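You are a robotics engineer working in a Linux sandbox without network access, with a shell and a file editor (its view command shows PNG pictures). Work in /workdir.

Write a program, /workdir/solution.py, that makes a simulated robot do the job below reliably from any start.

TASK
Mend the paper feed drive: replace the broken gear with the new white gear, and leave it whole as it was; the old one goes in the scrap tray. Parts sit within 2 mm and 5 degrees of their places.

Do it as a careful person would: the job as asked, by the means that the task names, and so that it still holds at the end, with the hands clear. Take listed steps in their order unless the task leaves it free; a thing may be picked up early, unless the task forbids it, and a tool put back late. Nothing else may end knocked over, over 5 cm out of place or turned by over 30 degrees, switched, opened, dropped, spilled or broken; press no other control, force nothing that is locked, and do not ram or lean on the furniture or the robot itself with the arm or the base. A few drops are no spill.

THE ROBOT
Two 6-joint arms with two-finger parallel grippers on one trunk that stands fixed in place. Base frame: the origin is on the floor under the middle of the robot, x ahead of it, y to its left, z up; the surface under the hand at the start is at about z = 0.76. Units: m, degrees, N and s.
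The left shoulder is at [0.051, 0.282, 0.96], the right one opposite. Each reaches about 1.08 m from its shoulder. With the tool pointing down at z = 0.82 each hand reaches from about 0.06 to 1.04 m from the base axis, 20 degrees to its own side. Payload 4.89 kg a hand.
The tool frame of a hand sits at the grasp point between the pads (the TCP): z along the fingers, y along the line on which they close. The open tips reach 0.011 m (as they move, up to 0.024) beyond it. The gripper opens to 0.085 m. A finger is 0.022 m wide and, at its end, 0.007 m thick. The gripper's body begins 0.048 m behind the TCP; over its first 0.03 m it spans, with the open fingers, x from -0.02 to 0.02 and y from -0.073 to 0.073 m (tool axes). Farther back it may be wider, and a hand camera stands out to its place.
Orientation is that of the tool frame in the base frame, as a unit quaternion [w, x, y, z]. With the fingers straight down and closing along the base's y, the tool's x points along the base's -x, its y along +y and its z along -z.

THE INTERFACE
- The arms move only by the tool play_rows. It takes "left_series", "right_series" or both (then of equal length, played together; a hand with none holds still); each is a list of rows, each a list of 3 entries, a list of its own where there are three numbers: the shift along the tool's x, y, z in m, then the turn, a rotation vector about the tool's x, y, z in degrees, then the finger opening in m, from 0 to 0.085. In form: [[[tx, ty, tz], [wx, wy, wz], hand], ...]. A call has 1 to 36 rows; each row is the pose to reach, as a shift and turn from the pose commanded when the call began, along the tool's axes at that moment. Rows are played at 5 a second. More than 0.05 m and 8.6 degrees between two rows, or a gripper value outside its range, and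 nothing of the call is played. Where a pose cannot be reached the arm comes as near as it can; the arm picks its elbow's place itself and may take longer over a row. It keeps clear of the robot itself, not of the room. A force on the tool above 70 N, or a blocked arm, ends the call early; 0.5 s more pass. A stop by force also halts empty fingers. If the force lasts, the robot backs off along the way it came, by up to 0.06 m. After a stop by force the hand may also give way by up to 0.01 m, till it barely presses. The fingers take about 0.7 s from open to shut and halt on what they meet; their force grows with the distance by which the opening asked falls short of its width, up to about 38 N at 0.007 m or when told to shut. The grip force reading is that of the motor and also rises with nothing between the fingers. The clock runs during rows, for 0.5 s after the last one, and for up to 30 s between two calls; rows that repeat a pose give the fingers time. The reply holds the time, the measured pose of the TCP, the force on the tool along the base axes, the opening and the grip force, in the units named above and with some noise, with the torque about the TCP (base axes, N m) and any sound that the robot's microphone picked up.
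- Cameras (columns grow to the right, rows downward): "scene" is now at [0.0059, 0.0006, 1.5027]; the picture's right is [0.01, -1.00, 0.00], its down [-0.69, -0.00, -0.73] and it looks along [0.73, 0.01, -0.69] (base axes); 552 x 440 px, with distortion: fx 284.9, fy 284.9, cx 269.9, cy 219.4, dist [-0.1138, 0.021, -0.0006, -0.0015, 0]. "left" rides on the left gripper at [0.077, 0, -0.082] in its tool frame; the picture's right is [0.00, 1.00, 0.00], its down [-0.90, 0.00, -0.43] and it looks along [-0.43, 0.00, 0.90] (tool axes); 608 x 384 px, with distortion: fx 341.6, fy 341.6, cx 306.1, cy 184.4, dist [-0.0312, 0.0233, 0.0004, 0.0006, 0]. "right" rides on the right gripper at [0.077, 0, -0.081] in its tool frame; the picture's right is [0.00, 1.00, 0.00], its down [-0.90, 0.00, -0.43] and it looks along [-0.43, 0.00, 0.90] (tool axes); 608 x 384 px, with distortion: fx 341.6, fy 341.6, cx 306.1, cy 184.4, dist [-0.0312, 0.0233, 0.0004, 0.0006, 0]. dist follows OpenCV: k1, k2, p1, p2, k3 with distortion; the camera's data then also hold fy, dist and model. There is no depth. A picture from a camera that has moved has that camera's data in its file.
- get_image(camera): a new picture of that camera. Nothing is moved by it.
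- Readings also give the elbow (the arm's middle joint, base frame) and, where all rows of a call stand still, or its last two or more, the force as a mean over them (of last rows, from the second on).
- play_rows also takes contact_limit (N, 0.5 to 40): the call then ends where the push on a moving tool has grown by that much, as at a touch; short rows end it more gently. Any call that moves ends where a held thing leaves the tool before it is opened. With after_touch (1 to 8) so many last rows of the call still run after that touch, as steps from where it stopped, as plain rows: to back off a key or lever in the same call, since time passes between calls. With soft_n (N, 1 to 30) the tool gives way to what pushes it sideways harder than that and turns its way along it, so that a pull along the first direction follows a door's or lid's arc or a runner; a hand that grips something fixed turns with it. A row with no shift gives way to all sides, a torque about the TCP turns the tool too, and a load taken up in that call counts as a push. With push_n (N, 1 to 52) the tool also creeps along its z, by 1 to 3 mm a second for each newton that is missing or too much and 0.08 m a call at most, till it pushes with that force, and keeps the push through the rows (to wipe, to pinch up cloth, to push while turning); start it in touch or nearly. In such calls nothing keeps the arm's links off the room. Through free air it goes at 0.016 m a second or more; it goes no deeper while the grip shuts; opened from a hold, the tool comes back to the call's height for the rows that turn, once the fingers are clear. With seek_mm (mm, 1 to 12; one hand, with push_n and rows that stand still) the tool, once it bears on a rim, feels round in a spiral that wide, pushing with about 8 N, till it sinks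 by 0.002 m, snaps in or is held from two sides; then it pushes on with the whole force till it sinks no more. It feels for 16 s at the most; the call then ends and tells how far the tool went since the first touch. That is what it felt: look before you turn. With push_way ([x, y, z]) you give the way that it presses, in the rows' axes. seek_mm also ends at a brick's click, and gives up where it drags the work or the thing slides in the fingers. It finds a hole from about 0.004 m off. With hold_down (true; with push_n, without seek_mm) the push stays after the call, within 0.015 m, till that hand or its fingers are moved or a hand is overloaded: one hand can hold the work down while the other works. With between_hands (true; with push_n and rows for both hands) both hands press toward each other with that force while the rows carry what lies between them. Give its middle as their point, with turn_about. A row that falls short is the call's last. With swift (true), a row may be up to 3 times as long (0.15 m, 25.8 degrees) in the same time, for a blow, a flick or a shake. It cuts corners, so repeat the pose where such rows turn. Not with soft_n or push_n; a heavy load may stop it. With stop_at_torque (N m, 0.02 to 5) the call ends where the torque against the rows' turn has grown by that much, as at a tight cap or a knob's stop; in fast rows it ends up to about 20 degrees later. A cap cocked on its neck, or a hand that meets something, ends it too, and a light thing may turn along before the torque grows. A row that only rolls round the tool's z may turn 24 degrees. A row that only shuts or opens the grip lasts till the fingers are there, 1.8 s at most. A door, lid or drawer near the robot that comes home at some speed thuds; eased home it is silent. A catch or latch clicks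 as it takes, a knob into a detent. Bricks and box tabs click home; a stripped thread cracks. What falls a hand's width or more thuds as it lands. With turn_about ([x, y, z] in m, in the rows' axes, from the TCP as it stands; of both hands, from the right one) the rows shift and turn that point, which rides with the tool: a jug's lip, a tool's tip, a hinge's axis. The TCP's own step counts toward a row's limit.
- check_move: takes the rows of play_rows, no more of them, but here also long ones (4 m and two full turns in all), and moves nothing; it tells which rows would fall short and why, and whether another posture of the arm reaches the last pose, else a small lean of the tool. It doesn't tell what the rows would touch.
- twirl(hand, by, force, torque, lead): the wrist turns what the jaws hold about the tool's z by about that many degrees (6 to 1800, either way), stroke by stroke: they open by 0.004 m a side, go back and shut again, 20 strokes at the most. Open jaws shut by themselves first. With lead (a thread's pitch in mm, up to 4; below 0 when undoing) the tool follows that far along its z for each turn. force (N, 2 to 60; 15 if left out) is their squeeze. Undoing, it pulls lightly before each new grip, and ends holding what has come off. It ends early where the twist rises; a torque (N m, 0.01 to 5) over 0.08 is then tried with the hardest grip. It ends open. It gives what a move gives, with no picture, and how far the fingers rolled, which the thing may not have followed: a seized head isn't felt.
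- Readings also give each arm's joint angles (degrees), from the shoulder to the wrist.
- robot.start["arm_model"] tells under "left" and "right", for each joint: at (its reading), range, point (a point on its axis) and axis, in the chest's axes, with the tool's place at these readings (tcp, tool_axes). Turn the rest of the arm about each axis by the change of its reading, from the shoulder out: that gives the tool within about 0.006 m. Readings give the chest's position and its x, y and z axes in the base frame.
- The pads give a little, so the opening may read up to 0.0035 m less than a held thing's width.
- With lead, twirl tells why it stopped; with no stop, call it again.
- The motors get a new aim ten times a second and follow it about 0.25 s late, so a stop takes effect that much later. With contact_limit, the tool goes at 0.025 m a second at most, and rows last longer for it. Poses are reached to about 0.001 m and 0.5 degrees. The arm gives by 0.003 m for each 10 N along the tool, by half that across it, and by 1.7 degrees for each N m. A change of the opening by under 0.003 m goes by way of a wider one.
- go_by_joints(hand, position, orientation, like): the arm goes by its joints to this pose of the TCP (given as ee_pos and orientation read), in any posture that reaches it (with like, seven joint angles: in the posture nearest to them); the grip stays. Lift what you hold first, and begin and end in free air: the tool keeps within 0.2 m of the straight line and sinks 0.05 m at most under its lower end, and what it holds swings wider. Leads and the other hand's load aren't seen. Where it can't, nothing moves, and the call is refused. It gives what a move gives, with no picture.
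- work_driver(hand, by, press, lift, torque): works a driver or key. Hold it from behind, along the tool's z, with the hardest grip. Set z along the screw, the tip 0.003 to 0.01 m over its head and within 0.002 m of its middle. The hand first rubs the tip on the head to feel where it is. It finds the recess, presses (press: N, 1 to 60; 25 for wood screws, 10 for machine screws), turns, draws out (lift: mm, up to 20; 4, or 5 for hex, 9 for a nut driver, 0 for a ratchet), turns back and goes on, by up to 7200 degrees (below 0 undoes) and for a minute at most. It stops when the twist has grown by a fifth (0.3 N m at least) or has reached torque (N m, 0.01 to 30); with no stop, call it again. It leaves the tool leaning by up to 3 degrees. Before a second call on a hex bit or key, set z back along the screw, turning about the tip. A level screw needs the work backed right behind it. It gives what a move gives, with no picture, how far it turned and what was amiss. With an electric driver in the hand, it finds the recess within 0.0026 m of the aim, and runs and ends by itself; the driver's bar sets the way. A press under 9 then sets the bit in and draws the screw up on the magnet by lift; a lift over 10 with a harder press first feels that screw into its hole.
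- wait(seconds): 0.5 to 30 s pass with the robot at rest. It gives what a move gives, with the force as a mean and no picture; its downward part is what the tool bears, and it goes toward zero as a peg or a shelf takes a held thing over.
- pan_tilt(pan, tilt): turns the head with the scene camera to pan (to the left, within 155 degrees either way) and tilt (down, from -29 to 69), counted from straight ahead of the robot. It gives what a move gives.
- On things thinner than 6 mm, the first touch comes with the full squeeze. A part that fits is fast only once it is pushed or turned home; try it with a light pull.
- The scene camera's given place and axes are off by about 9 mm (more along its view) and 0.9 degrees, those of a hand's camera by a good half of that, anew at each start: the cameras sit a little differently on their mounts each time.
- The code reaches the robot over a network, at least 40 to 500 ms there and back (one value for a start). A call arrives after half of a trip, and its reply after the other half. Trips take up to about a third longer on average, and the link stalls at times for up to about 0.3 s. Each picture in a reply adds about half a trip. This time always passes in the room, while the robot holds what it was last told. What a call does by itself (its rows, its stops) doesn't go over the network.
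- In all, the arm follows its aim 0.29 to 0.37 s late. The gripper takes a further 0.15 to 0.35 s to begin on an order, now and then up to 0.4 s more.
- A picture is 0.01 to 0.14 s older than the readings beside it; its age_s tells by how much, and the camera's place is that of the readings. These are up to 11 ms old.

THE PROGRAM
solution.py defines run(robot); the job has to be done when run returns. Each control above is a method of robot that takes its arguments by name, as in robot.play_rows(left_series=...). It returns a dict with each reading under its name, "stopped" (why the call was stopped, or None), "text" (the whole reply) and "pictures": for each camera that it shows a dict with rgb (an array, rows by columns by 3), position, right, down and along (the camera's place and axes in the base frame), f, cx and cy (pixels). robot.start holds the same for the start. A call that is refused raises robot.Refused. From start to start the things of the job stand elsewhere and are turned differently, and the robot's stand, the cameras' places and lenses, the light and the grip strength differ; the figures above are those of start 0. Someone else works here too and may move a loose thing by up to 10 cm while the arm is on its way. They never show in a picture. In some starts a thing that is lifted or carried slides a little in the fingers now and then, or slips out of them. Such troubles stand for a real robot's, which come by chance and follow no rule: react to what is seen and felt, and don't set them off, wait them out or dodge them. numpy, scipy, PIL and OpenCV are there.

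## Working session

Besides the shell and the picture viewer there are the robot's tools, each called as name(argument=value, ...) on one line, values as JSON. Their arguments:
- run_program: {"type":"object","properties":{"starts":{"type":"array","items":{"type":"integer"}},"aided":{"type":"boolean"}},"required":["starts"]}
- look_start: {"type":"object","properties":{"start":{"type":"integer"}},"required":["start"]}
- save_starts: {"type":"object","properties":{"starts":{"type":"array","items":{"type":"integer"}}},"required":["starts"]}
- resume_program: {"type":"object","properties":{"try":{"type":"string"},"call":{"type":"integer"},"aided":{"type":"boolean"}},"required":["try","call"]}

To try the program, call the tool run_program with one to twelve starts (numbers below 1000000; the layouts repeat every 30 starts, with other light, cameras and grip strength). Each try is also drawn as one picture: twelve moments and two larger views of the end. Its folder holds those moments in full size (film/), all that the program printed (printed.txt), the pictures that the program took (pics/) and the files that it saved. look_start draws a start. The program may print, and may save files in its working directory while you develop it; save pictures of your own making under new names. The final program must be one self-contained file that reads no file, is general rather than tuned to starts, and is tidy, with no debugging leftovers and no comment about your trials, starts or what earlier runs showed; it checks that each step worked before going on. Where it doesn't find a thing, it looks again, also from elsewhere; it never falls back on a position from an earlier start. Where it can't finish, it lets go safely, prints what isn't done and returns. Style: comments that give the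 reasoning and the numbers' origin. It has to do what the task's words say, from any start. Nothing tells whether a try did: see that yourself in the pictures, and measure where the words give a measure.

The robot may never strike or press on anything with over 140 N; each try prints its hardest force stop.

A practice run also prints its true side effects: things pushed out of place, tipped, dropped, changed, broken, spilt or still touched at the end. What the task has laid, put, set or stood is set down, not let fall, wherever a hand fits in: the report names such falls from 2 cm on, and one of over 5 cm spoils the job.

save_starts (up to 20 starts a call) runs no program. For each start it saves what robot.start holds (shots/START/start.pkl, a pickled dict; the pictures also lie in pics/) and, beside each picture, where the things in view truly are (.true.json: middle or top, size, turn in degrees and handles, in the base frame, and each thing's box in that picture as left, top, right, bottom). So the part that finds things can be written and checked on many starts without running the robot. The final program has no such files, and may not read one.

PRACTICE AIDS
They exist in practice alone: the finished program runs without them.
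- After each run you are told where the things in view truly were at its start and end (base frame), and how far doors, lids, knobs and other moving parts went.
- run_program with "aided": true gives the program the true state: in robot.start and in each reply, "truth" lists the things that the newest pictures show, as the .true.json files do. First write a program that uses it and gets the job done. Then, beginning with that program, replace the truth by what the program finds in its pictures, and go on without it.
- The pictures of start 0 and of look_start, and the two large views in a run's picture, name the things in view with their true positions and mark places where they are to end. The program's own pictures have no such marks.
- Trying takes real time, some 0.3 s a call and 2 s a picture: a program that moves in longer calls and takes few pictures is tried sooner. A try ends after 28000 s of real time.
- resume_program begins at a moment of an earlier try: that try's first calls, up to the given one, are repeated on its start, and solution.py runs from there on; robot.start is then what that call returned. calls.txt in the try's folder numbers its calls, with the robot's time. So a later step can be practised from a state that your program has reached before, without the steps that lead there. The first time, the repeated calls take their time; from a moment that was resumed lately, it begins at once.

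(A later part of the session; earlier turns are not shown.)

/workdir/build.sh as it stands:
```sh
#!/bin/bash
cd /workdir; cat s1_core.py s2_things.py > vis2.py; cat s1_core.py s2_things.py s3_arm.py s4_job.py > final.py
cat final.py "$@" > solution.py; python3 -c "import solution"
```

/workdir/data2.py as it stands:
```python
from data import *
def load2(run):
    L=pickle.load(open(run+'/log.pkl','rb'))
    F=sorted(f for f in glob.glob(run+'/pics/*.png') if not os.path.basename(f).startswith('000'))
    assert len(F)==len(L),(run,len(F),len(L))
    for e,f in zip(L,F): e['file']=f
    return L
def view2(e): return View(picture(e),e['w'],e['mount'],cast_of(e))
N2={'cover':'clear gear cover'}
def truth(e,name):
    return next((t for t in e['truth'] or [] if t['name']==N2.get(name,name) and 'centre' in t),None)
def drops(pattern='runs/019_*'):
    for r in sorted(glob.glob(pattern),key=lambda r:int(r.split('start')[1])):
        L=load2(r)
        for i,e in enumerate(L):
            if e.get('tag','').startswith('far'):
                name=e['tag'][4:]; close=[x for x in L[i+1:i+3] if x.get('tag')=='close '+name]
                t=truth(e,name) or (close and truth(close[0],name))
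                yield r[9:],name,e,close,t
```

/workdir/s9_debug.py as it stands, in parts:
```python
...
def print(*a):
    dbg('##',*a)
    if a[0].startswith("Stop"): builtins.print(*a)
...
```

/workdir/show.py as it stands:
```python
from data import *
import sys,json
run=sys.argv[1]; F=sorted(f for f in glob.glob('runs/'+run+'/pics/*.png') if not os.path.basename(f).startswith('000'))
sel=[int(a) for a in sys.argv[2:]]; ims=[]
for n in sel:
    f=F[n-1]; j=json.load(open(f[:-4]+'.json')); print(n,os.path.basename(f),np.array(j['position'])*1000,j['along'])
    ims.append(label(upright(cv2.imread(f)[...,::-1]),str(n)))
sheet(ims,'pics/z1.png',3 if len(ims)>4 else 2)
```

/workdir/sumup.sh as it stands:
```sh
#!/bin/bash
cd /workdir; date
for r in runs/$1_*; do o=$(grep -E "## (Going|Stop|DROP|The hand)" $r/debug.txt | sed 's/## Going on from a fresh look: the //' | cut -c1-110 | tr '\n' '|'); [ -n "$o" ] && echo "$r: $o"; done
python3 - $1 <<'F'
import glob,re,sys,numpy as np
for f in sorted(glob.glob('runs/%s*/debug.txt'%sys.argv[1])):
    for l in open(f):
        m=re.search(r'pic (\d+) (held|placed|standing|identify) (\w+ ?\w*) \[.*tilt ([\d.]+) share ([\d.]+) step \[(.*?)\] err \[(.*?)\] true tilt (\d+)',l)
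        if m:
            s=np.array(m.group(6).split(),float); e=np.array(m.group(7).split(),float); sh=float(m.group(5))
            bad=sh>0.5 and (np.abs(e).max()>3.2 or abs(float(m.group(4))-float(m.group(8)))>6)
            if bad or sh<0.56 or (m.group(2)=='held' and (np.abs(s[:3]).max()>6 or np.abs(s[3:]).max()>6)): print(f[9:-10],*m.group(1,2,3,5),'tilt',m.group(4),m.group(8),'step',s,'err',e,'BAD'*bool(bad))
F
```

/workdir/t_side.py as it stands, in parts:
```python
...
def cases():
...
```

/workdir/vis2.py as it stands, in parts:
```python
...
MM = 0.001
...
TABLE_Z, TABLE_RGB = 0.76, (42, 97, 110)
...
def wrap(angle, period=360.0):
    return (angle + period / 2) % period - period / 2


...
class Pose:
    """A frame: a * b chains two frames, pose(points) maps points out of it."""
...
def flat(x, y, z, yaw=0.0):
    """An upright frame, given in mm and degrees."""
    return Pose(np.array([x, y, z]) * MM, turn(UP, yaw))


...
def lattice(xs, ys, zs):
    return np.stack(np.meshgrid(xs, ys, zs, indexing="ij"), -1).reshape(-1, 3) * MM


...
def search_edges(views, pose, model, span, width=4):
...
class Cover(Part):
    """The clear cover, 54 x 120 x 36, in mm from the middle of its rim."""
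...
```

```bash
cd /workdir && ./sumup.sh 043 | grep -v -E "placed .* 0\.00 "
```

```text
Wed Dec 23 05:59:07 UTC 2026
runs/043_start175: ## DROP blue gear [805.7 209.5 760.0] yaw 5.6 tilt 0.2 {'centre': [0.805, 0.205, 0.773], 'yaw': -84.0, 'tilt':|## Going on from a fresh look: dropped.|## DROP cover [832.6 -66.0 760.0] yaw -0.2 tilt 0.1 {'centre': [0.846, -0.062, 0.8], 'yaw': -88.0, 'tilt': 23}|## Going on from a fresh look: dropped.|
runs/043_start176: ## DROP blue gear [842.6  90.6 760.0] yaw 0.4 tilt 0.2 {'centre': [0.841, 0.089, 0.816], 'yaw': -10.0, 'tilt':|## Going on from a fresh look: dropped.|## DROP white gear [781.3 176.0 760.0] yaw 1.1 tilt 0.0 {'centre': [0.782, 0.173, 0.771], 'yaw': -88.0, 'tilt'|## Going on from a fresh look: dropped.|## DROP blue gear [840.8 182.6 760.0] yaw -0.1 tilt 0.2 {'centre': [0.84, 0.135, 0.773], 'yaw': 7.0, 'tilt': 1|## Going on from a fresh look: dropped.|
runs/043_start177: ## DROP white gear [832.7 -77.5 760.0] yaw -74.6 tilt 0.3 {'centre': [0.79, -0.087, 0.771], 'yaw': -139.0, 'ti|## Going on from a fresh look: dropped.|## DROP blue gear [790.0  32.6 760.0] yaw 0.2 tilt 0.5 {'centre': [0.79, 0.03, 0.773], 'yaw': -91.0, 'tilt': 0|## Going on from a fresh look: dropped.|## DROP cover [793.0 -79.2 760.0] yaw 0.2 tilt 0.3 {'centre': [0.719, -0.093, 0.778], 'yaw': -87.0, 'tilt': 18|## Going on from a fresh look: dropped.|
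runs/043_start181: ## DROP cover [713.4 120.5 760.0] yaw -0.4 tilt 0.3 {'centre': [0.631, 0.107, 0.778], 'yaw': -91.0, 'tilt': 18|## Going on from a fresh look: dropped.|
runs/043_start183: blue gear did not go home.|## DROP cover [748.6  67.9 760.0] yaw 0.2 tilt 0.0 {'centre': [0.724, 0.041, 0.807], 'yaw': -104.0, 'tilt': 88|## Going on from a fresh look: dropped.|## Stopping, because the cover is not to be seen. Not done: refit the cover, check the scrap tray.|
runs/043_start184: blue gear slipped out of the fingers.|## DROP white gear [781.1 103.7 760.0] yaw -30.0 tilt 0.1 {'centre': [0.827, 0.094, 0.772], 'yaw': -83.0, 'til|## Going on from a fresh look: dropped.|## DROP blue gear [818.4  60.6 760.0] yaw -0.3 tilt 0.2 {'centre': [0.816, 0.127, 0.773], 'yaw': -129.0, 'tilt|## Going on from a fresh look: dropped.|## DROP cover [ 832.8 -121.4  760.0] yaw 0.2 tilt 1.0 {'centre': [0.837, -0.137, 0.806], 'yaw': -95.0, 'tilt':|## Going on from a fresh look: dropped.|
runs/043_start185: ## DROP white gear [777.6 -19.3 760.0] yaw -90.3 tilt 0.3 {'centre': [0.737, -0.005, 0.772], 'yaw': 133.0, 'ti|## Going on from a fresh look: dropped.|## DROP cover [750.9 -28.7 760.0] yaw 0.2 tilt 0.2 {'centre': [0.669, -0.024, 0.778], 'yaw': -96.0, 'tilt': 18|## Going on from a fresh look: dropped.|
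runs/043_start186: ## DROP blue gear [756.4 312.2 760.0] yaw -2.4 tilt 0.2 {'centre': [0.756, 0.314, 0.773], 'yaw': -93.0, 'tilt'|## Going on from a fresh look: dropped.|## DROP cover [766.9 134.9 760.0] yaw 0.2 tilt 0.3 {'centre': [0.696, 0.144, 0.794], 'yaw': -54.0, 'tilt': 164|## Going on from a fresh look: dropped.|## Stopping, because there is no way to grip the cover. Not done: refit the cover, check the scrap tray.|
start175 36 identify cover 0.44 tilt 17.3 23 step [14.  10.4 16.9 17.3  0.9  0.7] err [ 1.   1.  -5.9] 
start176 41 held blue gear 0.29 tilt 74.0 70 step [ 1.9  6.  -1.9 -4.3 -0.3 -0. ] err [-0.4  2.1 -8.1] 
start177 26 held white gear 0.46 tilt 71.1 70 step [-5.9  0.7 -2.8  0.2  1.2  0. ] err [-0.5 -3.3  4.9] 
start177 49 identify cover 0.79 tilt 2.5 180 step [-75.3 -12.7   0.3  -0.9  -2.5   3.1] err [-2.   1.1  0.6] BAD
start181 31 identify cover 0.69 tilt 2.1 180 step [-83.5 -13.6   0.4   0.5   2.3   0.2] err [-0.6  0.3  0. ] BAD
start182 17 held broken gear 0.45 tilt 0.4 0 step [ 0.5 -1.   3.8 -0.3 -0.1 -0. ] err [ 0.6 -1.9  2.1] 
start183 15 held blue gear 0.78 tilt 6.9 7 step [-1.  -1.4  2.2 -6.7  2.5  0.1] err [-0.1  0.3  0.8] 
start183 33 identify cover 0.29 tilt 33.7 88 step [ 60.   83.   -1.3 -30.1 -15.2  -5.9] err [ 80.3 119.2 -33.3] 
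start183 36 identify cover 0.34 tilt 24.7 88 step [ -5.5 -16.   -1.5  18.5 -16.5 -16.9] err [ 13.4   6.1 -32.1] 
start183 40 identify cover 0.32 tilt 3.9 88 step [47.1 51.5 10.1 -3.8 -0.8 -1.8] err [ 71.3  79.7 -18.9] 
start183 43 identify cover 0.31 tilt 23.7 88 step [-17.4 -21.8  29.   14.7 -18.7 -18. ] err [ 0.9  1.4 -1.5] 
start183 47 identify cover 0.34 tilt 7.9 88 step [42.3 27.2 11.7  2.1  7.6  0.2] err [ 69.2  53.5 -17.5] 
start183 50 identify cover 0.32 tilt 36.5 88 step [  0.7 -23.    6.7  11.5 -34.8 -18.9] err [ 14.8   2.3 -25.9] 
start183 54 identify cover 0.16 tilt 50.3 88 step [ 133.4 -122.1    9.8   17.    48.3   35.9] err [172.2 -94.9 -25.7] 
start183 57 identify cover 0.35 tilt 37.0 88 step [-22.6 -18.6  22.7  20.3  31.   -9.2] err [ 10.7   1.5 -10. ] 
start183 61 identify cover 0.38 tilt 24.9 88 step [31.  60.6 31.6  2.6 24.7  0.6] err [62.9 86.9  1. ] 
start183 64 identify cover 0.33 tilt 23.9 88 step [37.6 27.4 17.3  2.4 23.7  1.8] err [ 69.4  53.8 -13.2] 
start183 68 identify cover 0.36 tilt 14.6 88 step [ 58.2  13.6   2.9  -0.7 -14.6  -0.3] err [ 78.3  40.9 -26.7] 
start183 71 identify cover 0.33 tilt 16.2 88 step [ 30.4  33.1  55.3  -5.3 -15.3  -1.6] err [50.2 61.7 25.6] 
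start183 75 identify cover 0.22 tilt 24.9 88 step [ 15.8  80.8  -1.3 -12.8 -21.4 -12.1] err [ 34.1 112.3 -31.9] 
start183 78 identify cover 0.30 tilt 19.6 88 step [ -2.5  -5.7   0.9  10.9 -16.4 -17.6] err [ 16.6  18.6 -29.1] 
start183 82 identify cover 0.13 tilt 51.9 88 step [ 138.  -120.8    9.4   22.4   47.6   32.5] err [177.  -95.4 -26.5] 
start183 85 identify cover 0.35 tilt 23.6 88 step [ -8.5 -15.7   6.9  17.4 -16.  -16. ] err [ 10.6   6.6 -23.6] 
start183 89 identify cover 0.31 tilt 26.2 88 step [ 52.3  90.3  11.4  22.4 -13.7  10. ] err [ 73.2 110.2 -19.5] 
start183 92 identify cover 0.33 tilt 19.4 88 step [ -5.8 -17.   -4.1  12.9 -14.6 -17.6] err [ 13.8   6.6 -34.2] 
start183 96 identify cover 0.24 tilt 10.8 88 step [ -7.8 -16.3  -2.9  -5.2  -9.5 -18.5] err [ 14.2  12.6 -32.2] 
start183 99 identify cover 0.35 tilt 22.1 88 step [ -9.  -15.4   5.3  17.  -14.3 -16.5] err [ 10.6   6.9 -25. ] 
start184 20 placed blue gear 0.69 tilt 0.7 0 step [-0.7 -0.1 -0.  -0.7  1.2 -0. ] err [-3.4 -0.9  1.8] BAD
start184 31 held white gear 0.00 tilt 45.6 59 step [  3.7   5.1   0.7 -13.8   5.2  -0.3] err [0.4 4.4 7. ] 
start184 47 held blue gear 0.00 tilt 74.3 65 step [-7.7 -3.3 -5.7 -4.4  2.9 -0.1] err [1.  8.9 6.9] 
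start184 61 identify cover 0.30 tilt 19.0 31 step [ 19.6  98.8  14.1  -7.6 -17.6  -2.7] err [  9.6 116.3 -13.1] 
start185 18 held broken gear 0.47 tilt 2.7 0 step [ 0.6 -0.6  1.1  0.8  2.7 -0. ] err [ 1.7 -1.4  1.3] 
start185 30 held white gear 0.35 tilt 58.4 70 step [ 3.  -2.4  5.7  7.1  9.  -0.1] err [0.7 3.3 7.3] 
start185 47 identify cover 0.68 tilt 1.5 180 step [-81.6   4.6   0.7  -1.1  -0.9  -6.4] err [-0.   0.   0.4] BAD
start186 36 identify cover 0.36 tilt 2.0 164 step [138.6 -14.7  49.6   0.5  -2.1   0.4] err [209.  -23.3  33.4] 
start186 39 identify cover 0.50 tilt 29.0 164 step [11.4 -3.  29.1 -2.4 28.8 -1.6] err [ 91.  -11.3  10.8] 
start186 43 identify cover 0.37 tilt 19.7 164 step [13.5 -7.  29.7 -3.9 19.2 -1.4] err [ 90.4 -14.8  12.6] 
start186 46 identify cover 0.49 tilt 25.2 164 step [ 13.  -11.5  26.2   2.   25.    1.5] err [ 91.6 -20.9   8.5] 
start186 50 identify cover 0.32 tilt 17.5 164 step [ 15.6 -44.8  26.9 -10.1  14.   -5.1] err [ 91.1 -50.8  10.2] 
start186 53 identify cover 0.51 tilt 26.9 164 step [12.3 -3.  27.4 -1.5 26.8 -1. ] err [ 91.4 -11.5   9.4] BAD
```

```bash
cd /workdir && ls -d runs/02[1-9]_* runs/03[0189]_* runs/04[02]_* | wc -l; for r in runs/02[1-9]_* runs/03[0-9]_* runs/04[0-3]_*; do [ -f $r/debug.txt ] && grep -H -B1 "slipped out" $r/debug.txt | cut -c1-140 | sed 's/runs.//; s/.debug.txt//; s/## Going on from a fresh look: //' | paste - - | awk '{$1=$1};1' | cut -c1-220 | sed -E 's/ e \[.*w[0-9.]+//'; done 2>/dev/null | grep -v '^--' | head -40; python3 show.py 043_start183 31 32 33 34 >/dev/null; cp pics/z1.png pics/z2.png; python3 show.py 043_start186 33 37 38 39 > /dev/null
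```

```text
125
024_start65- 57 r take bring t111 6 [790.0 -34.0 870.0] h90 024_start65:the broken gear slipped out of the fingers.
030_start120- pic 13 held cover [669.1 20.2 804.0] yaw 0.1 tilt 0.2 share 0.84 step [-0.4 -0.2 -0.3 -0.3 -0.0 -0.0] err [ 0 030_start120:the cover slipped out of the fingers.
032_start137- 90 l take bring t230 5 [778.6 78.0 794.6] h-90 032_start137:the white gear slipped out of the fingers.
038_start143- 38 r move take t90 5 [ 889.6 -115.4 839.9] h90 038_start143:the blue gear slipped out of the fingers.
039_start151- pic 13 held cover [621.6 120.6 802.7] yaw -0.4 tilt 0.5 share 0.80 step [ 0.8 -0.0 -0.4 0.0 -0.4 0.1] err [ 039_start151:the cover slipped out of the fingers.
039_start152- 68 r take bring t143 6 [741.1 184.4 836.1] h87 039_start152:the white gear slipped out of the fingers.
039_start152:the white gear slipped out of the fingers. --
039_start152- 195 r take bring t418 6 [721.3 -31.3 829.4] h90 039_start152:the cover slipped out of the fingers.
040_start43- 85 l take bring t177 6 [782.0 292.4 832.3] h-85 040_start43:the blue gear slipped out of the fingers.
040_start96- 65 l take bring t145 5 [790.3 115.3 837.7] h-90 040_start96:the broken gear slipped out of the fingers.
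043_start184- 40 r take bring t89 6 [838.9 -64.0 873.5] h90 043_start184:the blue gear slipped out of the fingers.
```

View /workdir/pics/z2.png

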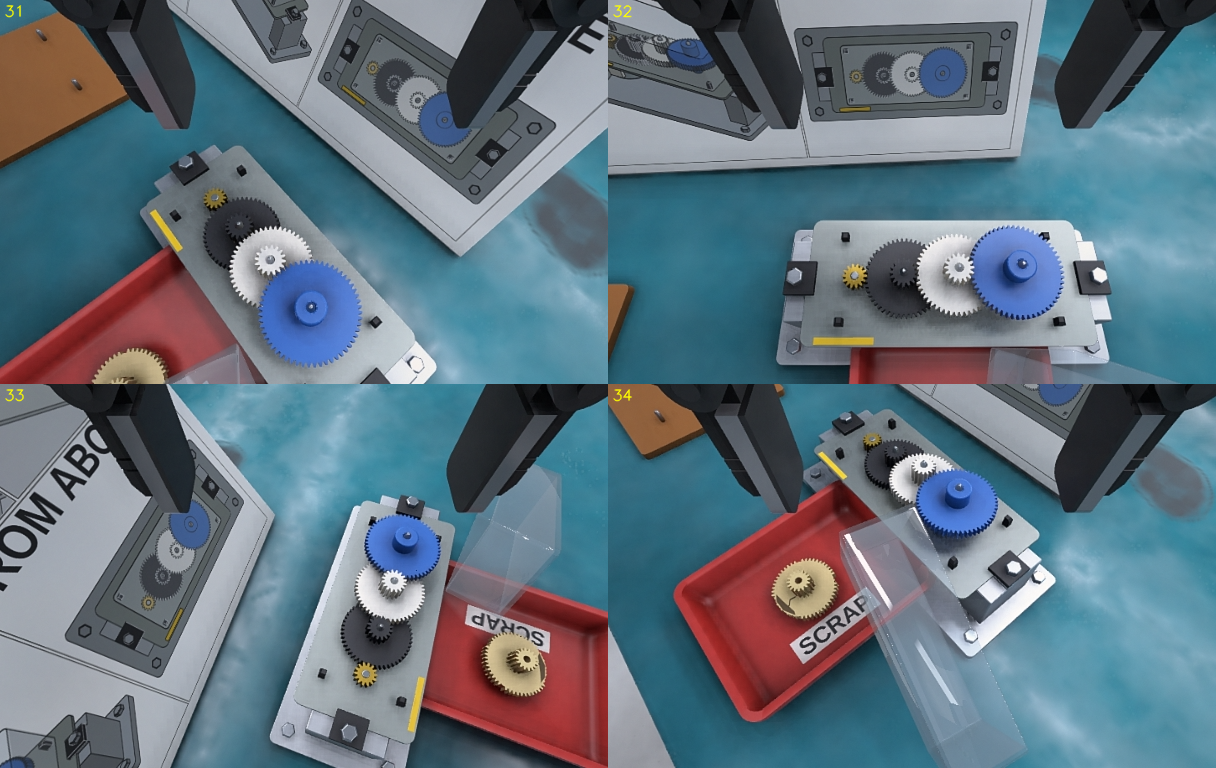

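View /workdir/pics/z1.png

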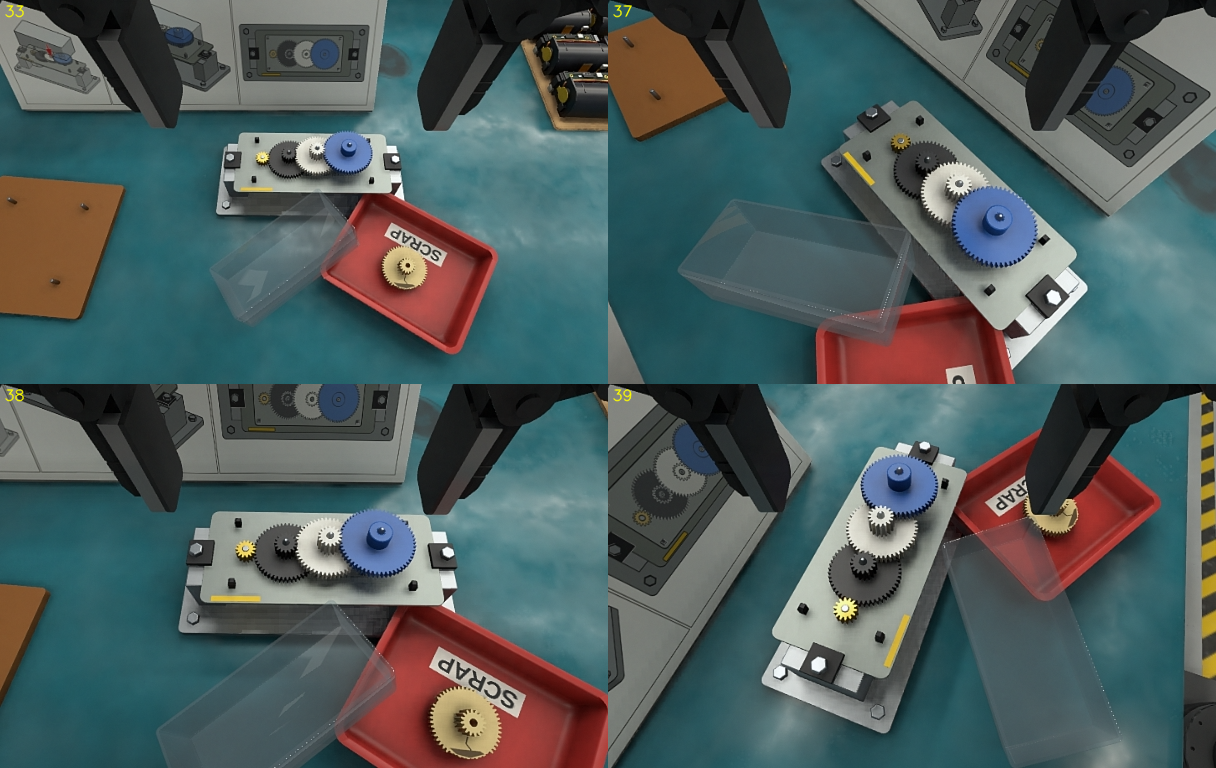

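```bash
cd /workdir && grep -H -E "has moved|pushed into|did not get|would not|did not go" runs/02[1-9]_*/debug.txt runs/03[019]_*/debug.txt runs/04[02]_*/debug.txt runs/02[1-9]_*/printed.txt 2>/dev/null | sed 's/runs.//; s/.debug.txt//; s/## Going on from a fresh look: //' | sort | uniq -c | cut -c1-120 | head -50; grep -il "someone\|moved by" runs/*/calls.txt runs/*/printed.txt | head
```

```text
     12 022_start39/printed.txt:Going on from a fresh look: the cover did not go home.
      1 022_start39/printed.txt:Stopping, because the cover would not go to its place. Not done: refit the cover.
      1 022_start39:## Stopping, because the cover would not go to its place. Not done: refit the cover.
     12 022_start39:the cover did not go home.
     12 022_start43/printed.txt:Going on from a fresh look: the white gear did not go home.
      1 022_start43/printed.txt:Stopping, because the white gear would not go to its place. Not done: fit the white gear
      1 022_start43:## Stopping, because the white gear would not go to its place. Not done: fit the white gear, refit t
     12 022_start43:the white gear did not go home.
      1 024_start64:the blue gear has moved.
      1 024_start66:the white gear has moved.
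      1 025_start68/printed.txt:Stopping, because the white gear would not go to its place. Not done: fit the white gear
      1 025_start68:## Stopping, because the white gear would not go to its place. Not done: fit the white gear, refit t
      2 025_start68:the fingers did not get round the white gear.
     12 025_start68:the white gear did not go home.
      1 025_start70/printed.txt:Stopping, because the blue gear would not go to its place. Not done: refit the blue gear
      1 025_start70:## Stopping, because the blue gear would not go to its place. Not done: refit the blue gear, refit t
      1 025_start70:the blue gear did not go home.
     12 025_start70:the blue gear has moved.
      1 025_start71/printed.txt:Stopping, because the blue gear would not go to its place. Not done: take the blue gear 
      1 025_start71:## Stopping, because the blue gear would not go to its place. Not done: take the blue gear off, scra
     13 025_start71:the blue gear did not go home.
      2 025_start71:the fingers did not get round the blue gear.
      1 025_start73/printed.txt:Stopping, because the blue gear would not go to its place. Not done: take the blue gear 
      1 025_start73:## Stopping, because the blue gear would not go to its place. Not done: take the blue gear off, scra
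     15 025_start73:the blue gear did not go home.
      5 025_start75:the blue gear has moved.
      1 025_start76/printed.txt:Stopping, because the blue gear would not go to its place. Not done: take the blue gear 
      1 025_start76:## Stopping, because the blue gear would not go to its place. Not done: take the blue gear off, scra
     14 025_start76:the blue gear did not go home.
      1 025_start77:the fingers did not get round the cover.
      1 026_start78:the white gear has moved.
      1 026_start90/printed.txt:Stopping, because the blue gear would not go to its place. Not done: take the blue gear 
      1 026_start90:## Stopping, because the blue gear would not go to its place. Not done: take the blue gear off, scra
     12 026_start90:the blue gear did not go home.
      9 026_start91:the left arm did not get through.
      1 026_start91:the white gear did not go home.
      4 027_start26/printed.txt:Going on from a fresh look: the blue gear did not go home.
      1 027_start26/printed.txt:Going on from a fresh look: the peg board has moved.
      1 029_start96:the blue gear did not go home.
      1 029_start96:the cover did not go home.
      1 029_start96:the peg board has moved.
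      1 029_start96:the scrap tray has moved.
      1 029_start97:the peg board has moved.
      1 029_start97:the scrap tray has moved.
      1 029_start98:the peg board has moved.
      1 029_start98:the scrap tray has moved.
      1 029_start99:the cover has moved.
      2 029_start99:the peg board has moved.
      1 030_start114:the broken gear has moved.
      1 039_start150:the blue gear did not go home.
```

```bash
cd /workdir && cat > t_cg.py <<'E'
from data2 import *
import time,sys
c=Cover(); cases=[]
for r in sorted(glob.glob('runs/02[456]_*')+glob.glob('runs/03[0-9]_*')+glob.glob('runs/04[0-9]_*')):
    try: L=load2(r)
    except Exception: continue
    seen=set()
    for e in L:
        if 'find' in e['by'] and 'look_around' in e['by'] and 'cover' in e['poses']:
            t=truth(e,'cover'); last=Pose(*e['poses']['cover'])
            nxt=[x for x in L[e['n']:e['n']+3] if x['after']]
            if not t or not nxt or 'cover' not in nxt[0]['after']: continue
            key=tuple(np.round(t['centre'],2))
            if key in seen: continue
            seen.add(key); cases.append((r[5:],e,t,last))
def err(g,t): return '%3.0f/%3.0f'%(np.hypot(*(g.p-t['centre'])[:2])/MM,wrap(g.yaw-t['yaw']-90,180))
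for r,e,t,last in cases:
    last=flat(*last((0,0,18*MM))[:2]/MM,TABLE_Z/MM,last.yaw); drive=Pose(*e['poses']['drive']); out=[]
    for hide,yaw,w in ((0,25,4),(1,25,4),(1,50,4),(1,50,8)):
        v=view2(e)
        if hide: v.hide(drive(np.vstack([lattice((-35,35),(-90,90),0),lattice((-45,45),(-96,96),-42)])))
        g,s=search_edges([v],last,c.edges,(120,120,0,0,0,yaw),w); out.append(err(g,t)+' %.2f'%s)
    print(r.ljust(14),'z %.0f tilt %3d'%(t['centre'][2]/MM,t['tilt']),'last',err(last,t),'|',' | '.join(out),flush=True)
E
time python3 t_cg.py
```

```text
024_start60    z 778 tilt   0 last   1/  1 |   1/ -0 0.28 |  13/ -2 0.13 |  13/ -2 0.13 | 144/  2 0.07
024_start63    z 794 tilt  15 last  10/-20 | 125/-18 0.11 | 125/-18 0.11 | 138/-22 0.11 | 125/-18 0.11
024_start64    z 778 tilt   0 last   3/  0 |   0/ -1 0.28 |   0/ -1 0.30 |   0/ -1 0.30 |   0/ -1 0.30
025_start69    z 778 tilt   0 last   1/ -1 |   0/  0 0.31 |   0/  0 0.31 |   0/  1 0.30 |   0/  0 0.31
025_start77    z 778 tilt 180 last  89/  6 |   1/  1 0.25 |   1/  1 0.25 |   1/  1 0.25 |   1/  1 0.25
025_start77    z 820 tilt  90 last   1/  1 |  90/  1 0.18 |  81/  2 0.17 |  37/-11 0.16 | 126/-34 0.10
025_start77    z 73 tilt  90 last 529/-88 | 660/ 88 0.07 | 636/ 89 0.04 | 637/-90 0.04 | 633/ 87 0.05
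026_start79    z 825 tilt   2 last   6/ -2 | 104/ 11 0.14 | 105/ 11 0.14 | 105/ 11 0.14 | 105/ 11 0.14
026_start91    z 778 tilt 180 last  71/  4 |   1/ -0 0.23 |   1/ -0 0.23 |   1/ -0 0.23 |   1/ -0 0.23
026_start92    z 778 tilt 180 last  93/ -3 |   2/ -0 0.29 |   2/ -0 0.29 |   2/ -0 0.29 |   2/ -0 0.29
026_start93    z 827 tilt  23 last   3/ -6 | 113/ -4 0.19 | 113/ -6 0.14 | 113/ -6 0.14 | 134/ -5 0.06
026_start95    z 778 tilt   0 last   2/  1 |   0/  0 0.27 |   0/  0 0.29 |   0/  0 0.29 |   0/  0 0.29
030_start120   z 778 tilt   0 last   0/  0 |   1/  0 0.30 |   1/  0 0.30 |   1/  0 0.30 |   1/  0 0.30
032_start133   z 778 tilt 180 last  62/  9 |   1/  0 0.19 |   1/ -0 0.18 |   1/ -0 0.18 |   1/ -0 0.18
032_start136   z 778 tilt 180 last 101/  4 |   1/  1 0.31 |   1/  1 0.31 |   1/  1 0.31 |   1/  1 0.31
032_start137   z 778 tilt   0 last   3/  1 |   2/ -1 0.35 |   3/ -1 0.22 |   3/ -1 0.22 | 115/  1 0.08
032_start141   z 778 tilt 180 last  81/  3 |   2/ -0 0.26 |   3/ -0 0.26 |   2/ -0 0.26 |   2/ -0 0.26
032_start142   z 778 tilt   0 last   2/  0 |   0/  0 0.30 |   0/  0 0.29 |   0/  0 0.29 |   0/  0 0.29[ WARN:0@78.410] global loadsave.cpp:275 findDecoder imread_('runs/034_start137/pics/000_right.png'): can't open/read file: check file path/integrity
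Traceback (most recent call last):
  File "/workdir/t_cg.py", line 20, in <module>
    v=view2(e)
  File "/workdir/data2.py", line 8, in view2
    def view2(e): return View(picture(e),e['w'],e['mount'],cast_of(e))
                                                           ~~~~~~~^^^
  File "/workdir/data.py", line 24, in cast_of
    def cast_of(e): return _cast(os.path.dirname(e['file'])+'/000_%s.png'%e['side'])
                           ~~~~~^^^^^^^^^^^^^^^^^^^^^^^^^^^^^^^^^^^^^^^^^^^^^^^^^^^^
  File "/workdir/data.py", line 23, in _cast
    def _cast(f): return colour_cast(cv2.imread(f)[...,::-1])
                                     ~~~~~~~~~~~~~^^^^^^^^^^
TypeError: 'NoneType' object is not subscriptable

real	1m18.559s
user	1m5.599s
sys	0m14.460s
```

```bash
cd /workdir && ./build.sh s9_debug.py
```

```text
(no output)
```

run_program(starts=[187,188,189,190,191,192,193,194,195,196,197,198], aided=true)

```text
start 187: the program ran to its end; ended at 230 s after 106 calls; force stops 0; side effects: none; picture: runs/044_start187/film.png
truly, at the start (base frame, m): black gear middle [0.84, 0.143, 0.81], turned -90.0 degrees; white gear middle [0.716, 0.352, 0.777], turned -108.0 degrees; blue gear middle [0.84, 0.088, 0.816], turned -90.0 degrees; clear gear cover middle [0.84, 0.12, 0.82], turned -90.0 degrees; broken gear middle [0.84, 0.116, 0.814], turned -90.0 degrees; scrap tray top [0.745, -0.08, 0.764], turned -94.0 degrees; gear peg board middle [0.764, 0.376, 0.768], turned -108.0 degrees; scrap tray middle [0.745, -0.08, 0.772], turned -94.0 degrees; leaflet middle [1.024, 0.256, 0.893], turned -82.0 degrees
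truly, at the end (base frame, m): black gear middle [0.84, 0.143, 0.81], turned -90.0 degrees; white gear middle [0.84, 0.116, 0.814], turned -104.0 degrees; blue gear middle [0.84, 0.088, 0.816], turned -90.0 degrees; clear gear cover middle [0.84, 0.12, 0.82], turned -90.0 degrees; broken gear middle [0.746, -0.081, 0.775], turned -94.0 degrees; scrap tray top [0.745, -0.08, 0.764], turned -94.0 degrees; gear peg board middle [0.766, 0.376, 0.768], turned -108.0 degrees

start 188: the program ran to its end; ended at 279 s after 117 calls; force stops 0; side effects: none; picture: runs/044_start188/film.png
truly, at the start (base frame, m): black gear middle [0.74, 0.143, 0.81], turned -90.0 degrees; white gear middle [0.645, 0.377, 0.777], turned -123.0 degrees; blue gear middle [0.74, 0.088, 0.816], turned -90.0 degrees; clear gear cover middle [0.74, 0.12, 0.82], turned -90.0 degrees; broken gear middle [0.74, 0.116, 0.814], turned -90.0 degrees; scrap tray top [0.725, -0.111, 0.764], turned -105.0 degrees; scrap tray middle [0.725, -0.111, 0.772], turned -105.0 degrees; gear peg board middle [0.698, 0.388, 0.768], turned -123.0 degrees; leaflet middle [0.926, 0.323, 0.893], turned -86.0 degrees
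truly, at the end (base frame, m): black gear middle [0.74, 0.143, 0.81], turned -90.0 degrees; white gear middle [0.74, 0.116, 0.814], turned -122.0 degrees; blue gear middle [0.74, 0.088, 0.816], turned -90.0 degrees; clear gear cover middle [0.74, 0.12, 0.82], turned -90.0 degrees; broken gear middle [0.725, -0.111, 0.775], turned -90.0 degrees; scrap tray top [0.725, -0.111, 0.764], turned -105.0 degrees; gear peg board middle [0.697, 0.389, 0.768], turned -124.0 degrees

start 189: the program ran to its end; ended at 272 s after 111 calls; force stops 0; side effects: none; picture: runs/044_start189/film.png
truly, at the start (base frame, m): black gear middle [0.84, 0.043, 0.81], turned -90.0 degrees; white gear middle [0.75, 0.242, 0.777], turned -104.0 degrees; blue gear middle [0.84, -0.012, 0.816], turned -90.0 degrees; clear gear cover middle [0.84, 0.02, 0.82], turned -90.0 degrees; broken gear middle [0.84, 0.016, 0.814], turned -90.0 degrees; scrap tray top [0.728, 0.047, 0.767], turned 120.0 degrees; scrap tray middle [0.728, 0.047, 0.775], turned 120.0 degrees; gear peg board middle [0.797, 0.27, 0.768], turned -104.0 degrees
truly, at the end (base frame, m): black gear middle [0.84, 0.043, 0.81], turned -90.0 degrees; white gear middle [0.75, 0.242, 0.777], turned -104.0 degrees; blue gear middle [0.849, 0.23, 0.778], turned -82.0 degrees; clear gear cover middle [0.719, -0.13, 0.778], turned -90.0 degrees; broken gear middle [0.84, 0.016, 0.814], turned -90.0 degrees; scrap tray top [0.728, 0.047, 0.767], turned 120.0 degrees
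Stopping, because the blue gear is not to be seen. Not done: take the blue gear off, scrap the broken gear, fit the white gear, refit the blue gear, refit the cover, check the scrap tray.

start 190: the program ran to its end; ended at 226 s after 111 calls; force stops 0; side effects: none; picture: runs/044_start190/film.png
truly, at the start (base frame, m): black gear middle [0.74, 0.043, 0.81], turned -90.0 degrees; white gear middle [0.656, 0.214, 0.777], turned -98.0 degrees; blue gear middle [0.74, -0.012, 0.816], turned -90.0 degrees; clear gear cover middle [0.74, 0.02, 0.82], turned -90.0 degrees; broken gear middle [0.74, 0.016, 0.814], turned -90.0 degrees; scrap tray top [0.643, -0.192, 0.764], turned -61.0 degrees; gear peg board middle [0.699, 0.246, 0.768], turned -98.0 degrees; scrap tray middle [0.643, -0.192, 0.772], turned -61.0 degrees; leaflet middle [0.93, 0.205, 0.893], turned -86.0 degrees
truly, at the end (base frame, m): black gear middle [0.74, 0.043, 0.81], turned -90.0 degrees; white gear middle [0.74, 0.016, 0.814], turned -105.0 degrees; blue gear middle [0.74, -0.012, 0.816], turned -89.0 degrees; clear gear cover middle [0.74, 0.02, 0.82], turned -90.0 degrees; broken gear middle [0.643, -0.19, 0.775], turned -91.0 degrees; scrap tray top [0.643, -0.192, 0.764], turned -61.0 degrees

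start 191: the program ran to its end; ended at 244 s after 110 calls; force stops 0; side effects: none; picture: runs/044_start191/film.png
truly, at the start (base frame, m): black gear middle [0.79, 0.093, 0.81], turned -90.0 degrees; white gear middle [0.707, 0.236, 0.777], turned -79.0 degrees; blue gear middle [0.79, 0.038, 0.816], turned -90.0 degrees; clear gear cover middle [0.79, 0.07, 0.82], turned -90.0 degrees; broken gear middle [0.79, 0.066, 0.814], turned -90.0 degrees; scrap tray top [0.759, -0.228, 0.764], turned -107.0 degrees; gear peg board middle [0.737, 0.281, 0.768], turned -79.0 degrees; scrap tray middle [0.759, -0.228, 0.772], turned -107.0 degrees
truly, at the end (base frame, m): black gear middle [0.79, 0.093, 0.81], turned -90.0 degrees; white gear middle [0.79, 0.067, 0.814], turned -75.0 degrees; blue gear middle [0.79, 0.037, 0.816], turned -89.0 degrees; clear gear cover middle [0.79, 0.07, 0.82], turned -90.0 degrees; broken gear middle [0.757, -0.227, 0.775], turned -92.0 degrees; scrap tray top [0.759, -0.228, 0.764], turned -107.0 degrees

start 192: the program ran to its end; ended at 272 s after 118 calls; force stops 0; side effects: none; picture: runs/044_start192/film.png
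truly, at the start (base frame, m): black gear middle [0.84, -0.057, 0.81], turned -90.0 degrees; white gear middle [0.748, 0.127, 0.777], turned -103.0 degrees; blue gear middle [0.84, -0.112, 0.816], turned -90.0 degrees; clear gear cover middle [0.84, -0.08, 0.82], turned -90.0 degrees; broken gear middle [0.84, -0.084, 0.814], turned -90.0 degrees; scrap tray top [0.746, -0.056, 0.767], turned -50.0 degrees; gear peg board middle [0.794, 0.156, 0.768], turned -103.0 degrees; scrap tray middle [0.746, -0.056, 0.776], turned -50.0 degrees
truly, at the end (base frame, m): black gear middle [0.84, -0.057, 0.81], turned -90.0 degrees; white gear middle [0.84, -0.083, 0.814], turned -105.0 degrees; blue gear middle [0.84, -0.112, 0.816], turned -89.0 degrees; clear gear cover middle [0.84, -0.08, 0.82], turned -90.0 degrees; broken gear middle [0.745, -0.054, 0.779], turned -103.0 degrees; scrap tray top [0.746, -0.056, 0.767], turned -50.0 degrees

start 193: the program ran to its end; ended at 223 s after 105 calls; force stops 0; side effects: none; picture: runs/044_start193/film.png
truly, at the start (base frame, m): black gear middle [0.84, 0.143, 0.81], turned -90.0 degrees; white gear middle [0.714, 0.325, 0.777], turned -115.0 degrees; blue gear middle [0.84, 0.088, 0.816], turned -90.0 degrees; clear gear cover middle [0.84, 0.12, 0.82], turned -90.0 degrees; broken gear middle [0.84, 0.116, 0.814], turned -90.0 degrees; scrap tray top [0.736, -0.062, 0.764], turned -68.0 degrees; scrap tray middle [0.736, -0.062, 0.772], turned -68.0 degrees; gear peg board middle [0.765, 0.343, 0.768], turned -115.0 degrees
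truly, at the end (base frame, m): black gear middle [0.84, 0.143, 0.81], turned -90.0 degrees; white gear middle [0.84, 0.116, 0.814], turned -120.0 degrees; blue gear middle [0.84, 0.088, 0.816], turned -90.0 degrees; clear gear cover middle [0.84, 0.12, 0.82], turned -90.0 degrees; broken gear middle [0.737, -0.061, 0.775], turned -82.0 degrees; scrap tray top [0.736, -0.062, 0.764], turned -68.0 degrees; gear peg board middle [0.765, 0.343, 0.768], turned -115.0 degrees

start 194: the program ran to its end; ended at 215 s after 106 calls; force stops 0; side effects: none; picture: runs/044_start194/film.png
truly, at the start (base frame, m): black gear middle [0.89, -0.057, 0.81], turned -90.0 degrees; white gear middle [0.749, 0.11, 0.777], turned -117.0 degrees; blue gear middle [0.89, -0.112, 0.816], turned -90.0 degrees; clear gear cover middle [0.89, -0.08, 0.82], turned -90.0 degrees; broken gear middle [0.89, -0.084, 0.814], turned -90.0 degrees; scrap tray top [0.814, -0.284, 0.764], turned -59.0 degrees; scrap tray middle [0.814, -0.284, 0.772], turned -59.0 degrees; gear peg board middle [0.8, 0.127, 0.768], turned -117.0 degrees
truly, at the end (base frame, m): black gear middle [0.89, -0.057, 0.81], turned -90.0 degrees; white gear middle [0.89, -0.083, 0.814], turned -121.0 degrees; blue gear middle [0.89, -0.112, 0.816], turned -90.0 degrees; clear gear cover middle [0.89, -0.08, 0.82], turned -90.0 degrees; broken gear middle [0.815, -0.283, 0.775], turned -89.0 degrees; scrap tray top [0.814, -0.284, 0.764], turned -59.0 degrees

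start 195: the program ran to its end; ended at 251 s after 107 calls; force stops 0; side effects: none; picture: runs/044_start195/film.png
truly, at the start (base frame, m): black gear middle [0.74, -0.007, 0.81], turned -90.0 degrees; white gear middle [0.624, 0.2, 0.777], turned -107.0 degrees; blue gear middle [0.74, -0.062, 0.816], turned -90.0 degrees; clear gear cover middle [0.74, -0.03, 0.82], turned -90.0 degrees; broken gear middle [0.74, -0.034, 0.814], turned -90.0 degrees; scrap tray top [0.649, -0.181, 0.764], turned -65.0 degrees; scrap tray middle [0.649, -0.181, 0.772], turned -65.0 degrees; gear peg board middle [0.672, 0.225, 0.768], turned -107.0 degrees
truly, at the end (base frame, m): black gear middle [0.74, -0.007, 0.81], turned -90.0 degrees; white gear middle [0.74, -0.034, 0.814], turned -105.0 degrees; blue gear middle [0.74, -0.062, 0.816], turned -90.0 degrees; clear gear cover middle [0.74, -0.03, 0.82], turned -90.0 degrees; broken gear middle [0.649, -0.18, 0.775], turned -95.0 degrees; scrap tray top [0.649, -0.181, 0.764], turned -65.0 degrees

start 196: the program ran to its end; ended at 235 s after 114 calls; force stops 0; side effects: none; picture: runs/044_start196/film.png
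truly, at the start (base frame, m): black gear middle [0.79, 0.043, 0.81], turned -90.0 degrees; white gear middle [0.738, 0.181, 0.777], turned -69.0 degrees; blue gear middle [0.79, -0.012, 0.816], turned -90.0 degrees; clear gear cover middle [0.79, 0.02, 0.82], turned -90.0 degrees; broken gear middle [0.79, 0.016, 0.814], turned -90.0 degrees; scrap tray top [0.699, -0.235, 0.764], turned -90.0 degrees; scrap tray middle [0.699, -0.235, 0.772], turned -90.0 degrees; gear peg board middle [0.76, 0.23, 0.768], turned -69.0 degrees; printer module middle [0.908, -0.319, 0.779], turned 88.0 degrees; printer module middle [0.909, -0.399, 0.779], turned 88.0 degrees; small module board middle [0.927, -0.319, 0.786], turned 88.0 degrees; leaflet middle [0.984, 0.136, 0.893], turned -96.0 degrees; small module board middle [0.928, -0.4, 0.786], turned 88.0 degrees; printer module middle [0.976, -0.32, 0.779], turned 89.0 degrees; printer module middle [0.975, -0.4, 0.779], turned 90.0 degrees; small module board middle [0.995, -0.321, 0.786], turned 89.0 degrees
truly, at the end (base frame, m): black gear middle [0.79, 0.043, 0.81], turned -90.0 degrees; white gear middle [0.79, 0.016, 0.814], turned -75.0 degrees; blue gear middle [0.79, -0.013, 0.816], turned -90.0 degrees; clear gear cover middle [0.79, 0.02, 0.82], turned -90.0 degrees; broken gear middle [0.698, -0.235, 0.775], turned -89.0 degrees; scrap tray top [0.699, -0.235, 0.764], turned -90.0 degrees

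start 197: the program ran to its end; ended at 226 s after 108 calls; force stops 0; side effects: none; picture: runs/044_start197/film.png
truly, at the start (base frame, m): black gear middle [0.84, -0.007, 0.81], turned -90.0 degrees; white gear middle [0.759, 0.108, 0.777], turned -83.0 degrees; blue gear middle [0.84, -0.062, 0.816], turned -90.0 degrees; clear gear cover middle [0.84, -0.03, 0.82], turned -90.0 degrees; broken gear middle [0.84, -0.034, 0.814], turned -90.0 degrees; scrap tray top [0.785, -0.301, 0.764], turned -119.0 degrees; scrap tray middle [0.785, -0.301, 0.772], turned -119.0 degrees; gear peg board middle [0.792, 0.151, 0.768], turned -83.0 degrees
truly, at the end (base frame, m): black gear middle [0.84, -0.007, 0.81], turned -90.0 degrees; white gear middle [0.84, -0.034, 0.814], turned -90.0 degrees; blue gear middle [0.84, -0.062, 0.816], turned -91.0 degrees; clear gear cover middle [0.84, -0.03, 0.82], turned -90.0 degrees; broken gear middle [0.786, -0.301, 0.775], turned -89.0 degrees; scrap tray top [0.785, -0.301, 0.764], turned -119.0 degrees

start 198: the program ran to its end; ended at 221 s after 108 calls; force stops 0; side effects: none; picture: runs/044_start198/film.png
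truly, at the start (base frame, m): black gear middle [0.84, -0.007, 0.81], turned -90.0 degrees; white gear middle [0.685, 0.148, 0.777], turned -104.0 degrees; blue gear middle [0.84, -0.062, 0.816], turned -90.0 degrees; clear gear cover middle [0.84, -0.03, 0.82], turned -90.0 degrees; broken gear middle [0.84, -0.034, 0.814], turned -90.0 degrees; scrap tray top [0.794, -0.296, 0.764], turned -121.0 degrees; scrap tray middle [0.794, -0.296, 0.772], turned -121.0 degrees; printer module middle [0.958, -0.369, 0.779], turned 88.0 degrees; printer module middle [0.959, -0.449, 0.779], turned 88.0 degrees; gear peg board middle [0.731, 0.176, 0.768], turned -104.0 degrees; small module board middle [0.977, -0.369, 0.786], turned 88.0 degrees; small module board middle [0.978, -0.45, 0.786], turned 88.0 degrees
truly, at the end (base frame, m): black gear middle [0.84, -0.007, 0.81], turned -90.0 degrees; white gear middle [0.84, -0.033, 0.814], turned -105.0 degrees; blue gear middle [0.84, -0.063, 0.816], turned -89.0 degrees; clear gear cover middle [0.84, -0.03, 0.82], turned -90.0 degrees; broken gear middle [0.792, -0.297, 0.775], turned -91.0 degrees; scrap tray top [0.794, -0.296, 0.764], turned -121.0 degrees
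```

```bash
cd /workdir && ./sumup.sh 044
```

```text
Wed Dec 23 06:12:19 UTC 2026
runs/044_start189: blue gear slipped out of the fingers.|## Stopping, because the blue gear is not to be seen. Not done: take the blue gear off, scrap the broken gear,|
runs/044_start192: cover has moved.|
start188 18 held broken gear 0.86 tilt 7.0 7 step [ 0.1  2.1 -1.3  7.  -0.9  0.1] err [ 0.3 -0.9  1.1] 
start189 15 identify blue gear 0.00 tilt 60.1 54 step [203.2 -15.5  59.3  20.2  56.5  -1. ] err [187.9 -25.8  47.7] 
start189 18 identify blue gear 0.00 tilt 52.4 54 step [ 9.6  8.6  8.3 17.5 49.3 -2.7] err [-6.6 -0.7 -1.5] 
start189 20 identify blue gear 0.00 tilt 72.0 54 step [228.  -52.1  56.3 -65.  -31.4  -2.2] err [198.7 -47.7  42. ] 
start189 23 identify blue gear 0.00 tilt 125.7 54 step [  36.5    3.6   30.5 -150.8    0.6   75.2] err [ 1.6 -2.2  4.6] 
start189 27 identify blue gear 0.00 tilt 54.4 54 step [12.3 10.7 11.7 13.6 52.6  0.5] err [-1.3 -0.3  1.5] 
start189 28 identify blue gear 0.00 tilt 130.8 54 step [ 200.3 -160.9   73.4  161.   -10.5  -73.5] err [ 166.8 -168.2   46.1] 
start189 33 identify blue gear 0.00 tilt 54.3 54 step [ 9.1  8.6 11.7 13.3 52.6  0.7] err [-1.2 -0.2  1.6] 
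start189 34 identify blue gear 0.00 tilt 80.9 54 step [ 128.8 -188.7   16.8  -23.    77.5   -2. ] err [ 120.8 -191.3    0.5] 
start189 35 identify blue gear 0.00 tilt 61.3 54 step [188.8 -27.5  44.1   3.6  61.1  -0.7] err [179.7 -34.4  32.3] 
start189 40 identify blue gear 0.00 tilt 70.8 54 step [ 6.5 11.3 11.1 23.9 66.6 -1.2] err [-2.5  0.7 -2.5] 
start189 45 identify blue gear 0.00 tilt 56.1 54 step [ 9.6 13.7 11.2 11.9 54.7 -0.3] err [-2.  -0.1  0.7] 
start190 27 held cover 0.54 tilt 0.9 0 step [ 0.   0.4  0.8  0.1  1.  -0.1] err [ 0.3 -0.3  1.4] 
start192 25 standing cover 0.16 tilt 0.0 0 step [ 4.7 -4.2  0.   0.   0.  -1.3] err [54.1 56.3 -0. ] 
start195 27 held cover 0.69 tilt 0.9 1 step [ 0.3  0.1 -9.5  0.5 -0.8 -0.5] err [0.2 0.7 0.5] 
start197 11 held cover 0.78 tilt 1.2 1 step [ 0.2 -0.  -7.9  0.1 -1.3  0.2] err [-0.5  0.3  1.3] 
```

```bash
cd /workdir && grep -E "pic|##|PLAN" runs/044_start189/debug.txt | sed -n '4,20p' | cut -c1-200; grep -B3 "slipped" runs/044_start189/debug.txt | cut -c1-200; python3 show.py 044_start189 14 16 17 18 25 26 27 33
```

```text
  pic 12 placed cover [ 719.5 -129.8  759.8] yaw -0.2 tilt 0.1 share 0.86 step [-1.0 -0.2 -0.3 -0.0 -0.2  0.1] err [ 0.5  0.2 -0.2] true tilt 0 yaw 0.0 0.3s
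## Done: take the cover off.
PLAN blue gear left h-90 Goal lean0 roll0 rho0 [-0.0  0.0 23.2] w44/57 1.6s
  pic 13 standing blue gear [840.1 -12.6 803.0] yaw -0.2 tilt 0.0 share 0.78 step [-0.4 -0.2  0.0  0.0  0.0  0.0] err [ 0.1 -0.6  0.5] true tilt 0 yaw 0.0 0.2s
## Going on from a fresh look: the blue gear slipped out of the fingers.
  pic 14 glimpses blue gear [[1009.0, 179.0, 795.0], [837.0, 231.0, 795.0]] [0.849, 0.23, 0.778] 0.1s
  pic 15 identify blue gear [1025.9  208.3  819.0] yaw 14.5 tilt 60.1 share 0.00 step [203.2 -15.5  59.3  20.2  56.5  -1.0] err [187.9 -25.8  47.7] true tilt 54 yaw 8.0 1.6s
  pic 18 identify blue gear [832.4 233.2 768.3] yaw 7.1 tilt 52.4 share 0.00 step [ 9.6  8.6  8.3 17.5 49.3 -2.7] err [-6.6 -0.7 -1.5] true tilt 54 yaw 8.0 3.3s
  pic 19 glimpses blue gear [[1014.0, 168.0, 795.0], [838.0, 232.0, 795.0]] [0.849, 0.23, 0.778] 0.1s
  pic 20 identify blue gear [1053.1  170.6  815.9] yaw 15.9 tilt 72.0 share 0.00 step [228.0 -52.1  56.3 -65.0 -31.4  -2.2] err [198.7 -47.7  42.0] true tilt 54 yaw 8.0 1.7s
  pic 23 identify blue gear [861.3 225.4 790.5] yaw 8.2 tilt 125.7 share 0.00 step [  36.5    3.6   30.5 -150.8    0.6   75.2] err [ 1.6 -2.2  4.6] true tilt 54 yaw 8.0 3.2s
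  pic 24 glimpses blue gear [[842.0, 216.0, 795.0], [974.0, 32.0, 795.0]] [0.849, 0.23, 0.778] 0.1s
  pic 27 identify blue gear [837.0 232.4 771.7] yaw 10.5 tilt 54.4 share 0.00 step [12.3 10.7 11.7 13.6 52.6  0.5] err [-1.3 -0.3  1.5] true tilt 54 yaw 8.0 3.3s
  pic 28 identify blue gear [1026.0   61.7  832.9] yaw -10.6 tilt 130.8 share 0.00 step [ 200.3 -160.9   73.4  161.0  -10.5  -73.5] err [ 166.8 -168.2   46.1] true tilt 54 yaw 8.0 1.7s
  pic 29 glimpses blue gear [] [0.849, 0.23, 0.778] 0.1s
  pic 30 glimpses blue gear [[844.0, 226.0, 795.0], [964.0, 22.0, 795.0], [1000.0, 198.0, 795.0]] [0.849, 0.23, 0.778] 0.0s
  pic 33 identify blue gear [837.2 232.4 771.7] yaw 10.4 tilt 54.3 share 0.00 step [ 9.1  8.6 11.7 13.3 52.6  0.7] err [-1.2 -0.2  1.6] true tilt 54 yaw 8.0 3.0s
    40 l spread take t94 3 [839.8 -12.7 825.0] h-90 e [-0.3 -0.1 -1.2] F [-0.1  0.1 -1.0] w43.8
    41 l take bring t96 5 [840.0 -12.9 837.4] h-90 e [-0.1 -0.3 -0.8] F [ 1.2 -0.2 -0.7] w43.8
    42 l take bring t98 6 [840.0 -12.6 869.3] h-90 e [-0.1 -0.0 -0.9] F [-0.7  0.5 -0.1] w43.8
## Going on from a fresh look: the blue gear slipped out of the fingers.
14 059_left.png [ 669.5  224.2 1084.1] [0.4319, -0.0013, -0.9019]
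16 064_left.png [792.4 178.3 940. ] [0.2771, 0.3308, -0.902]
17 067_left.png [767.1 230.5 938.6] [0.4323, -0.0005, -0.9017]
18 069_left.png [813.3 297.1 944. ] [0.1474, -0.4088, -0.9007]
25 087_left.png [796.8 163.4 955.4] [0.2755, 0.3285, -0.9035]
26 089_left.png [771.6 216.5 939.2] [0.4339, 0.0011, -0.901]
27 091_left.png [817.4 281.2 947.7] [0.1486, -0.4081, -0.9008]
33 106_left.png [819.6 291.2 954.2] [0.1483, -0.4073, -0.9012]
```

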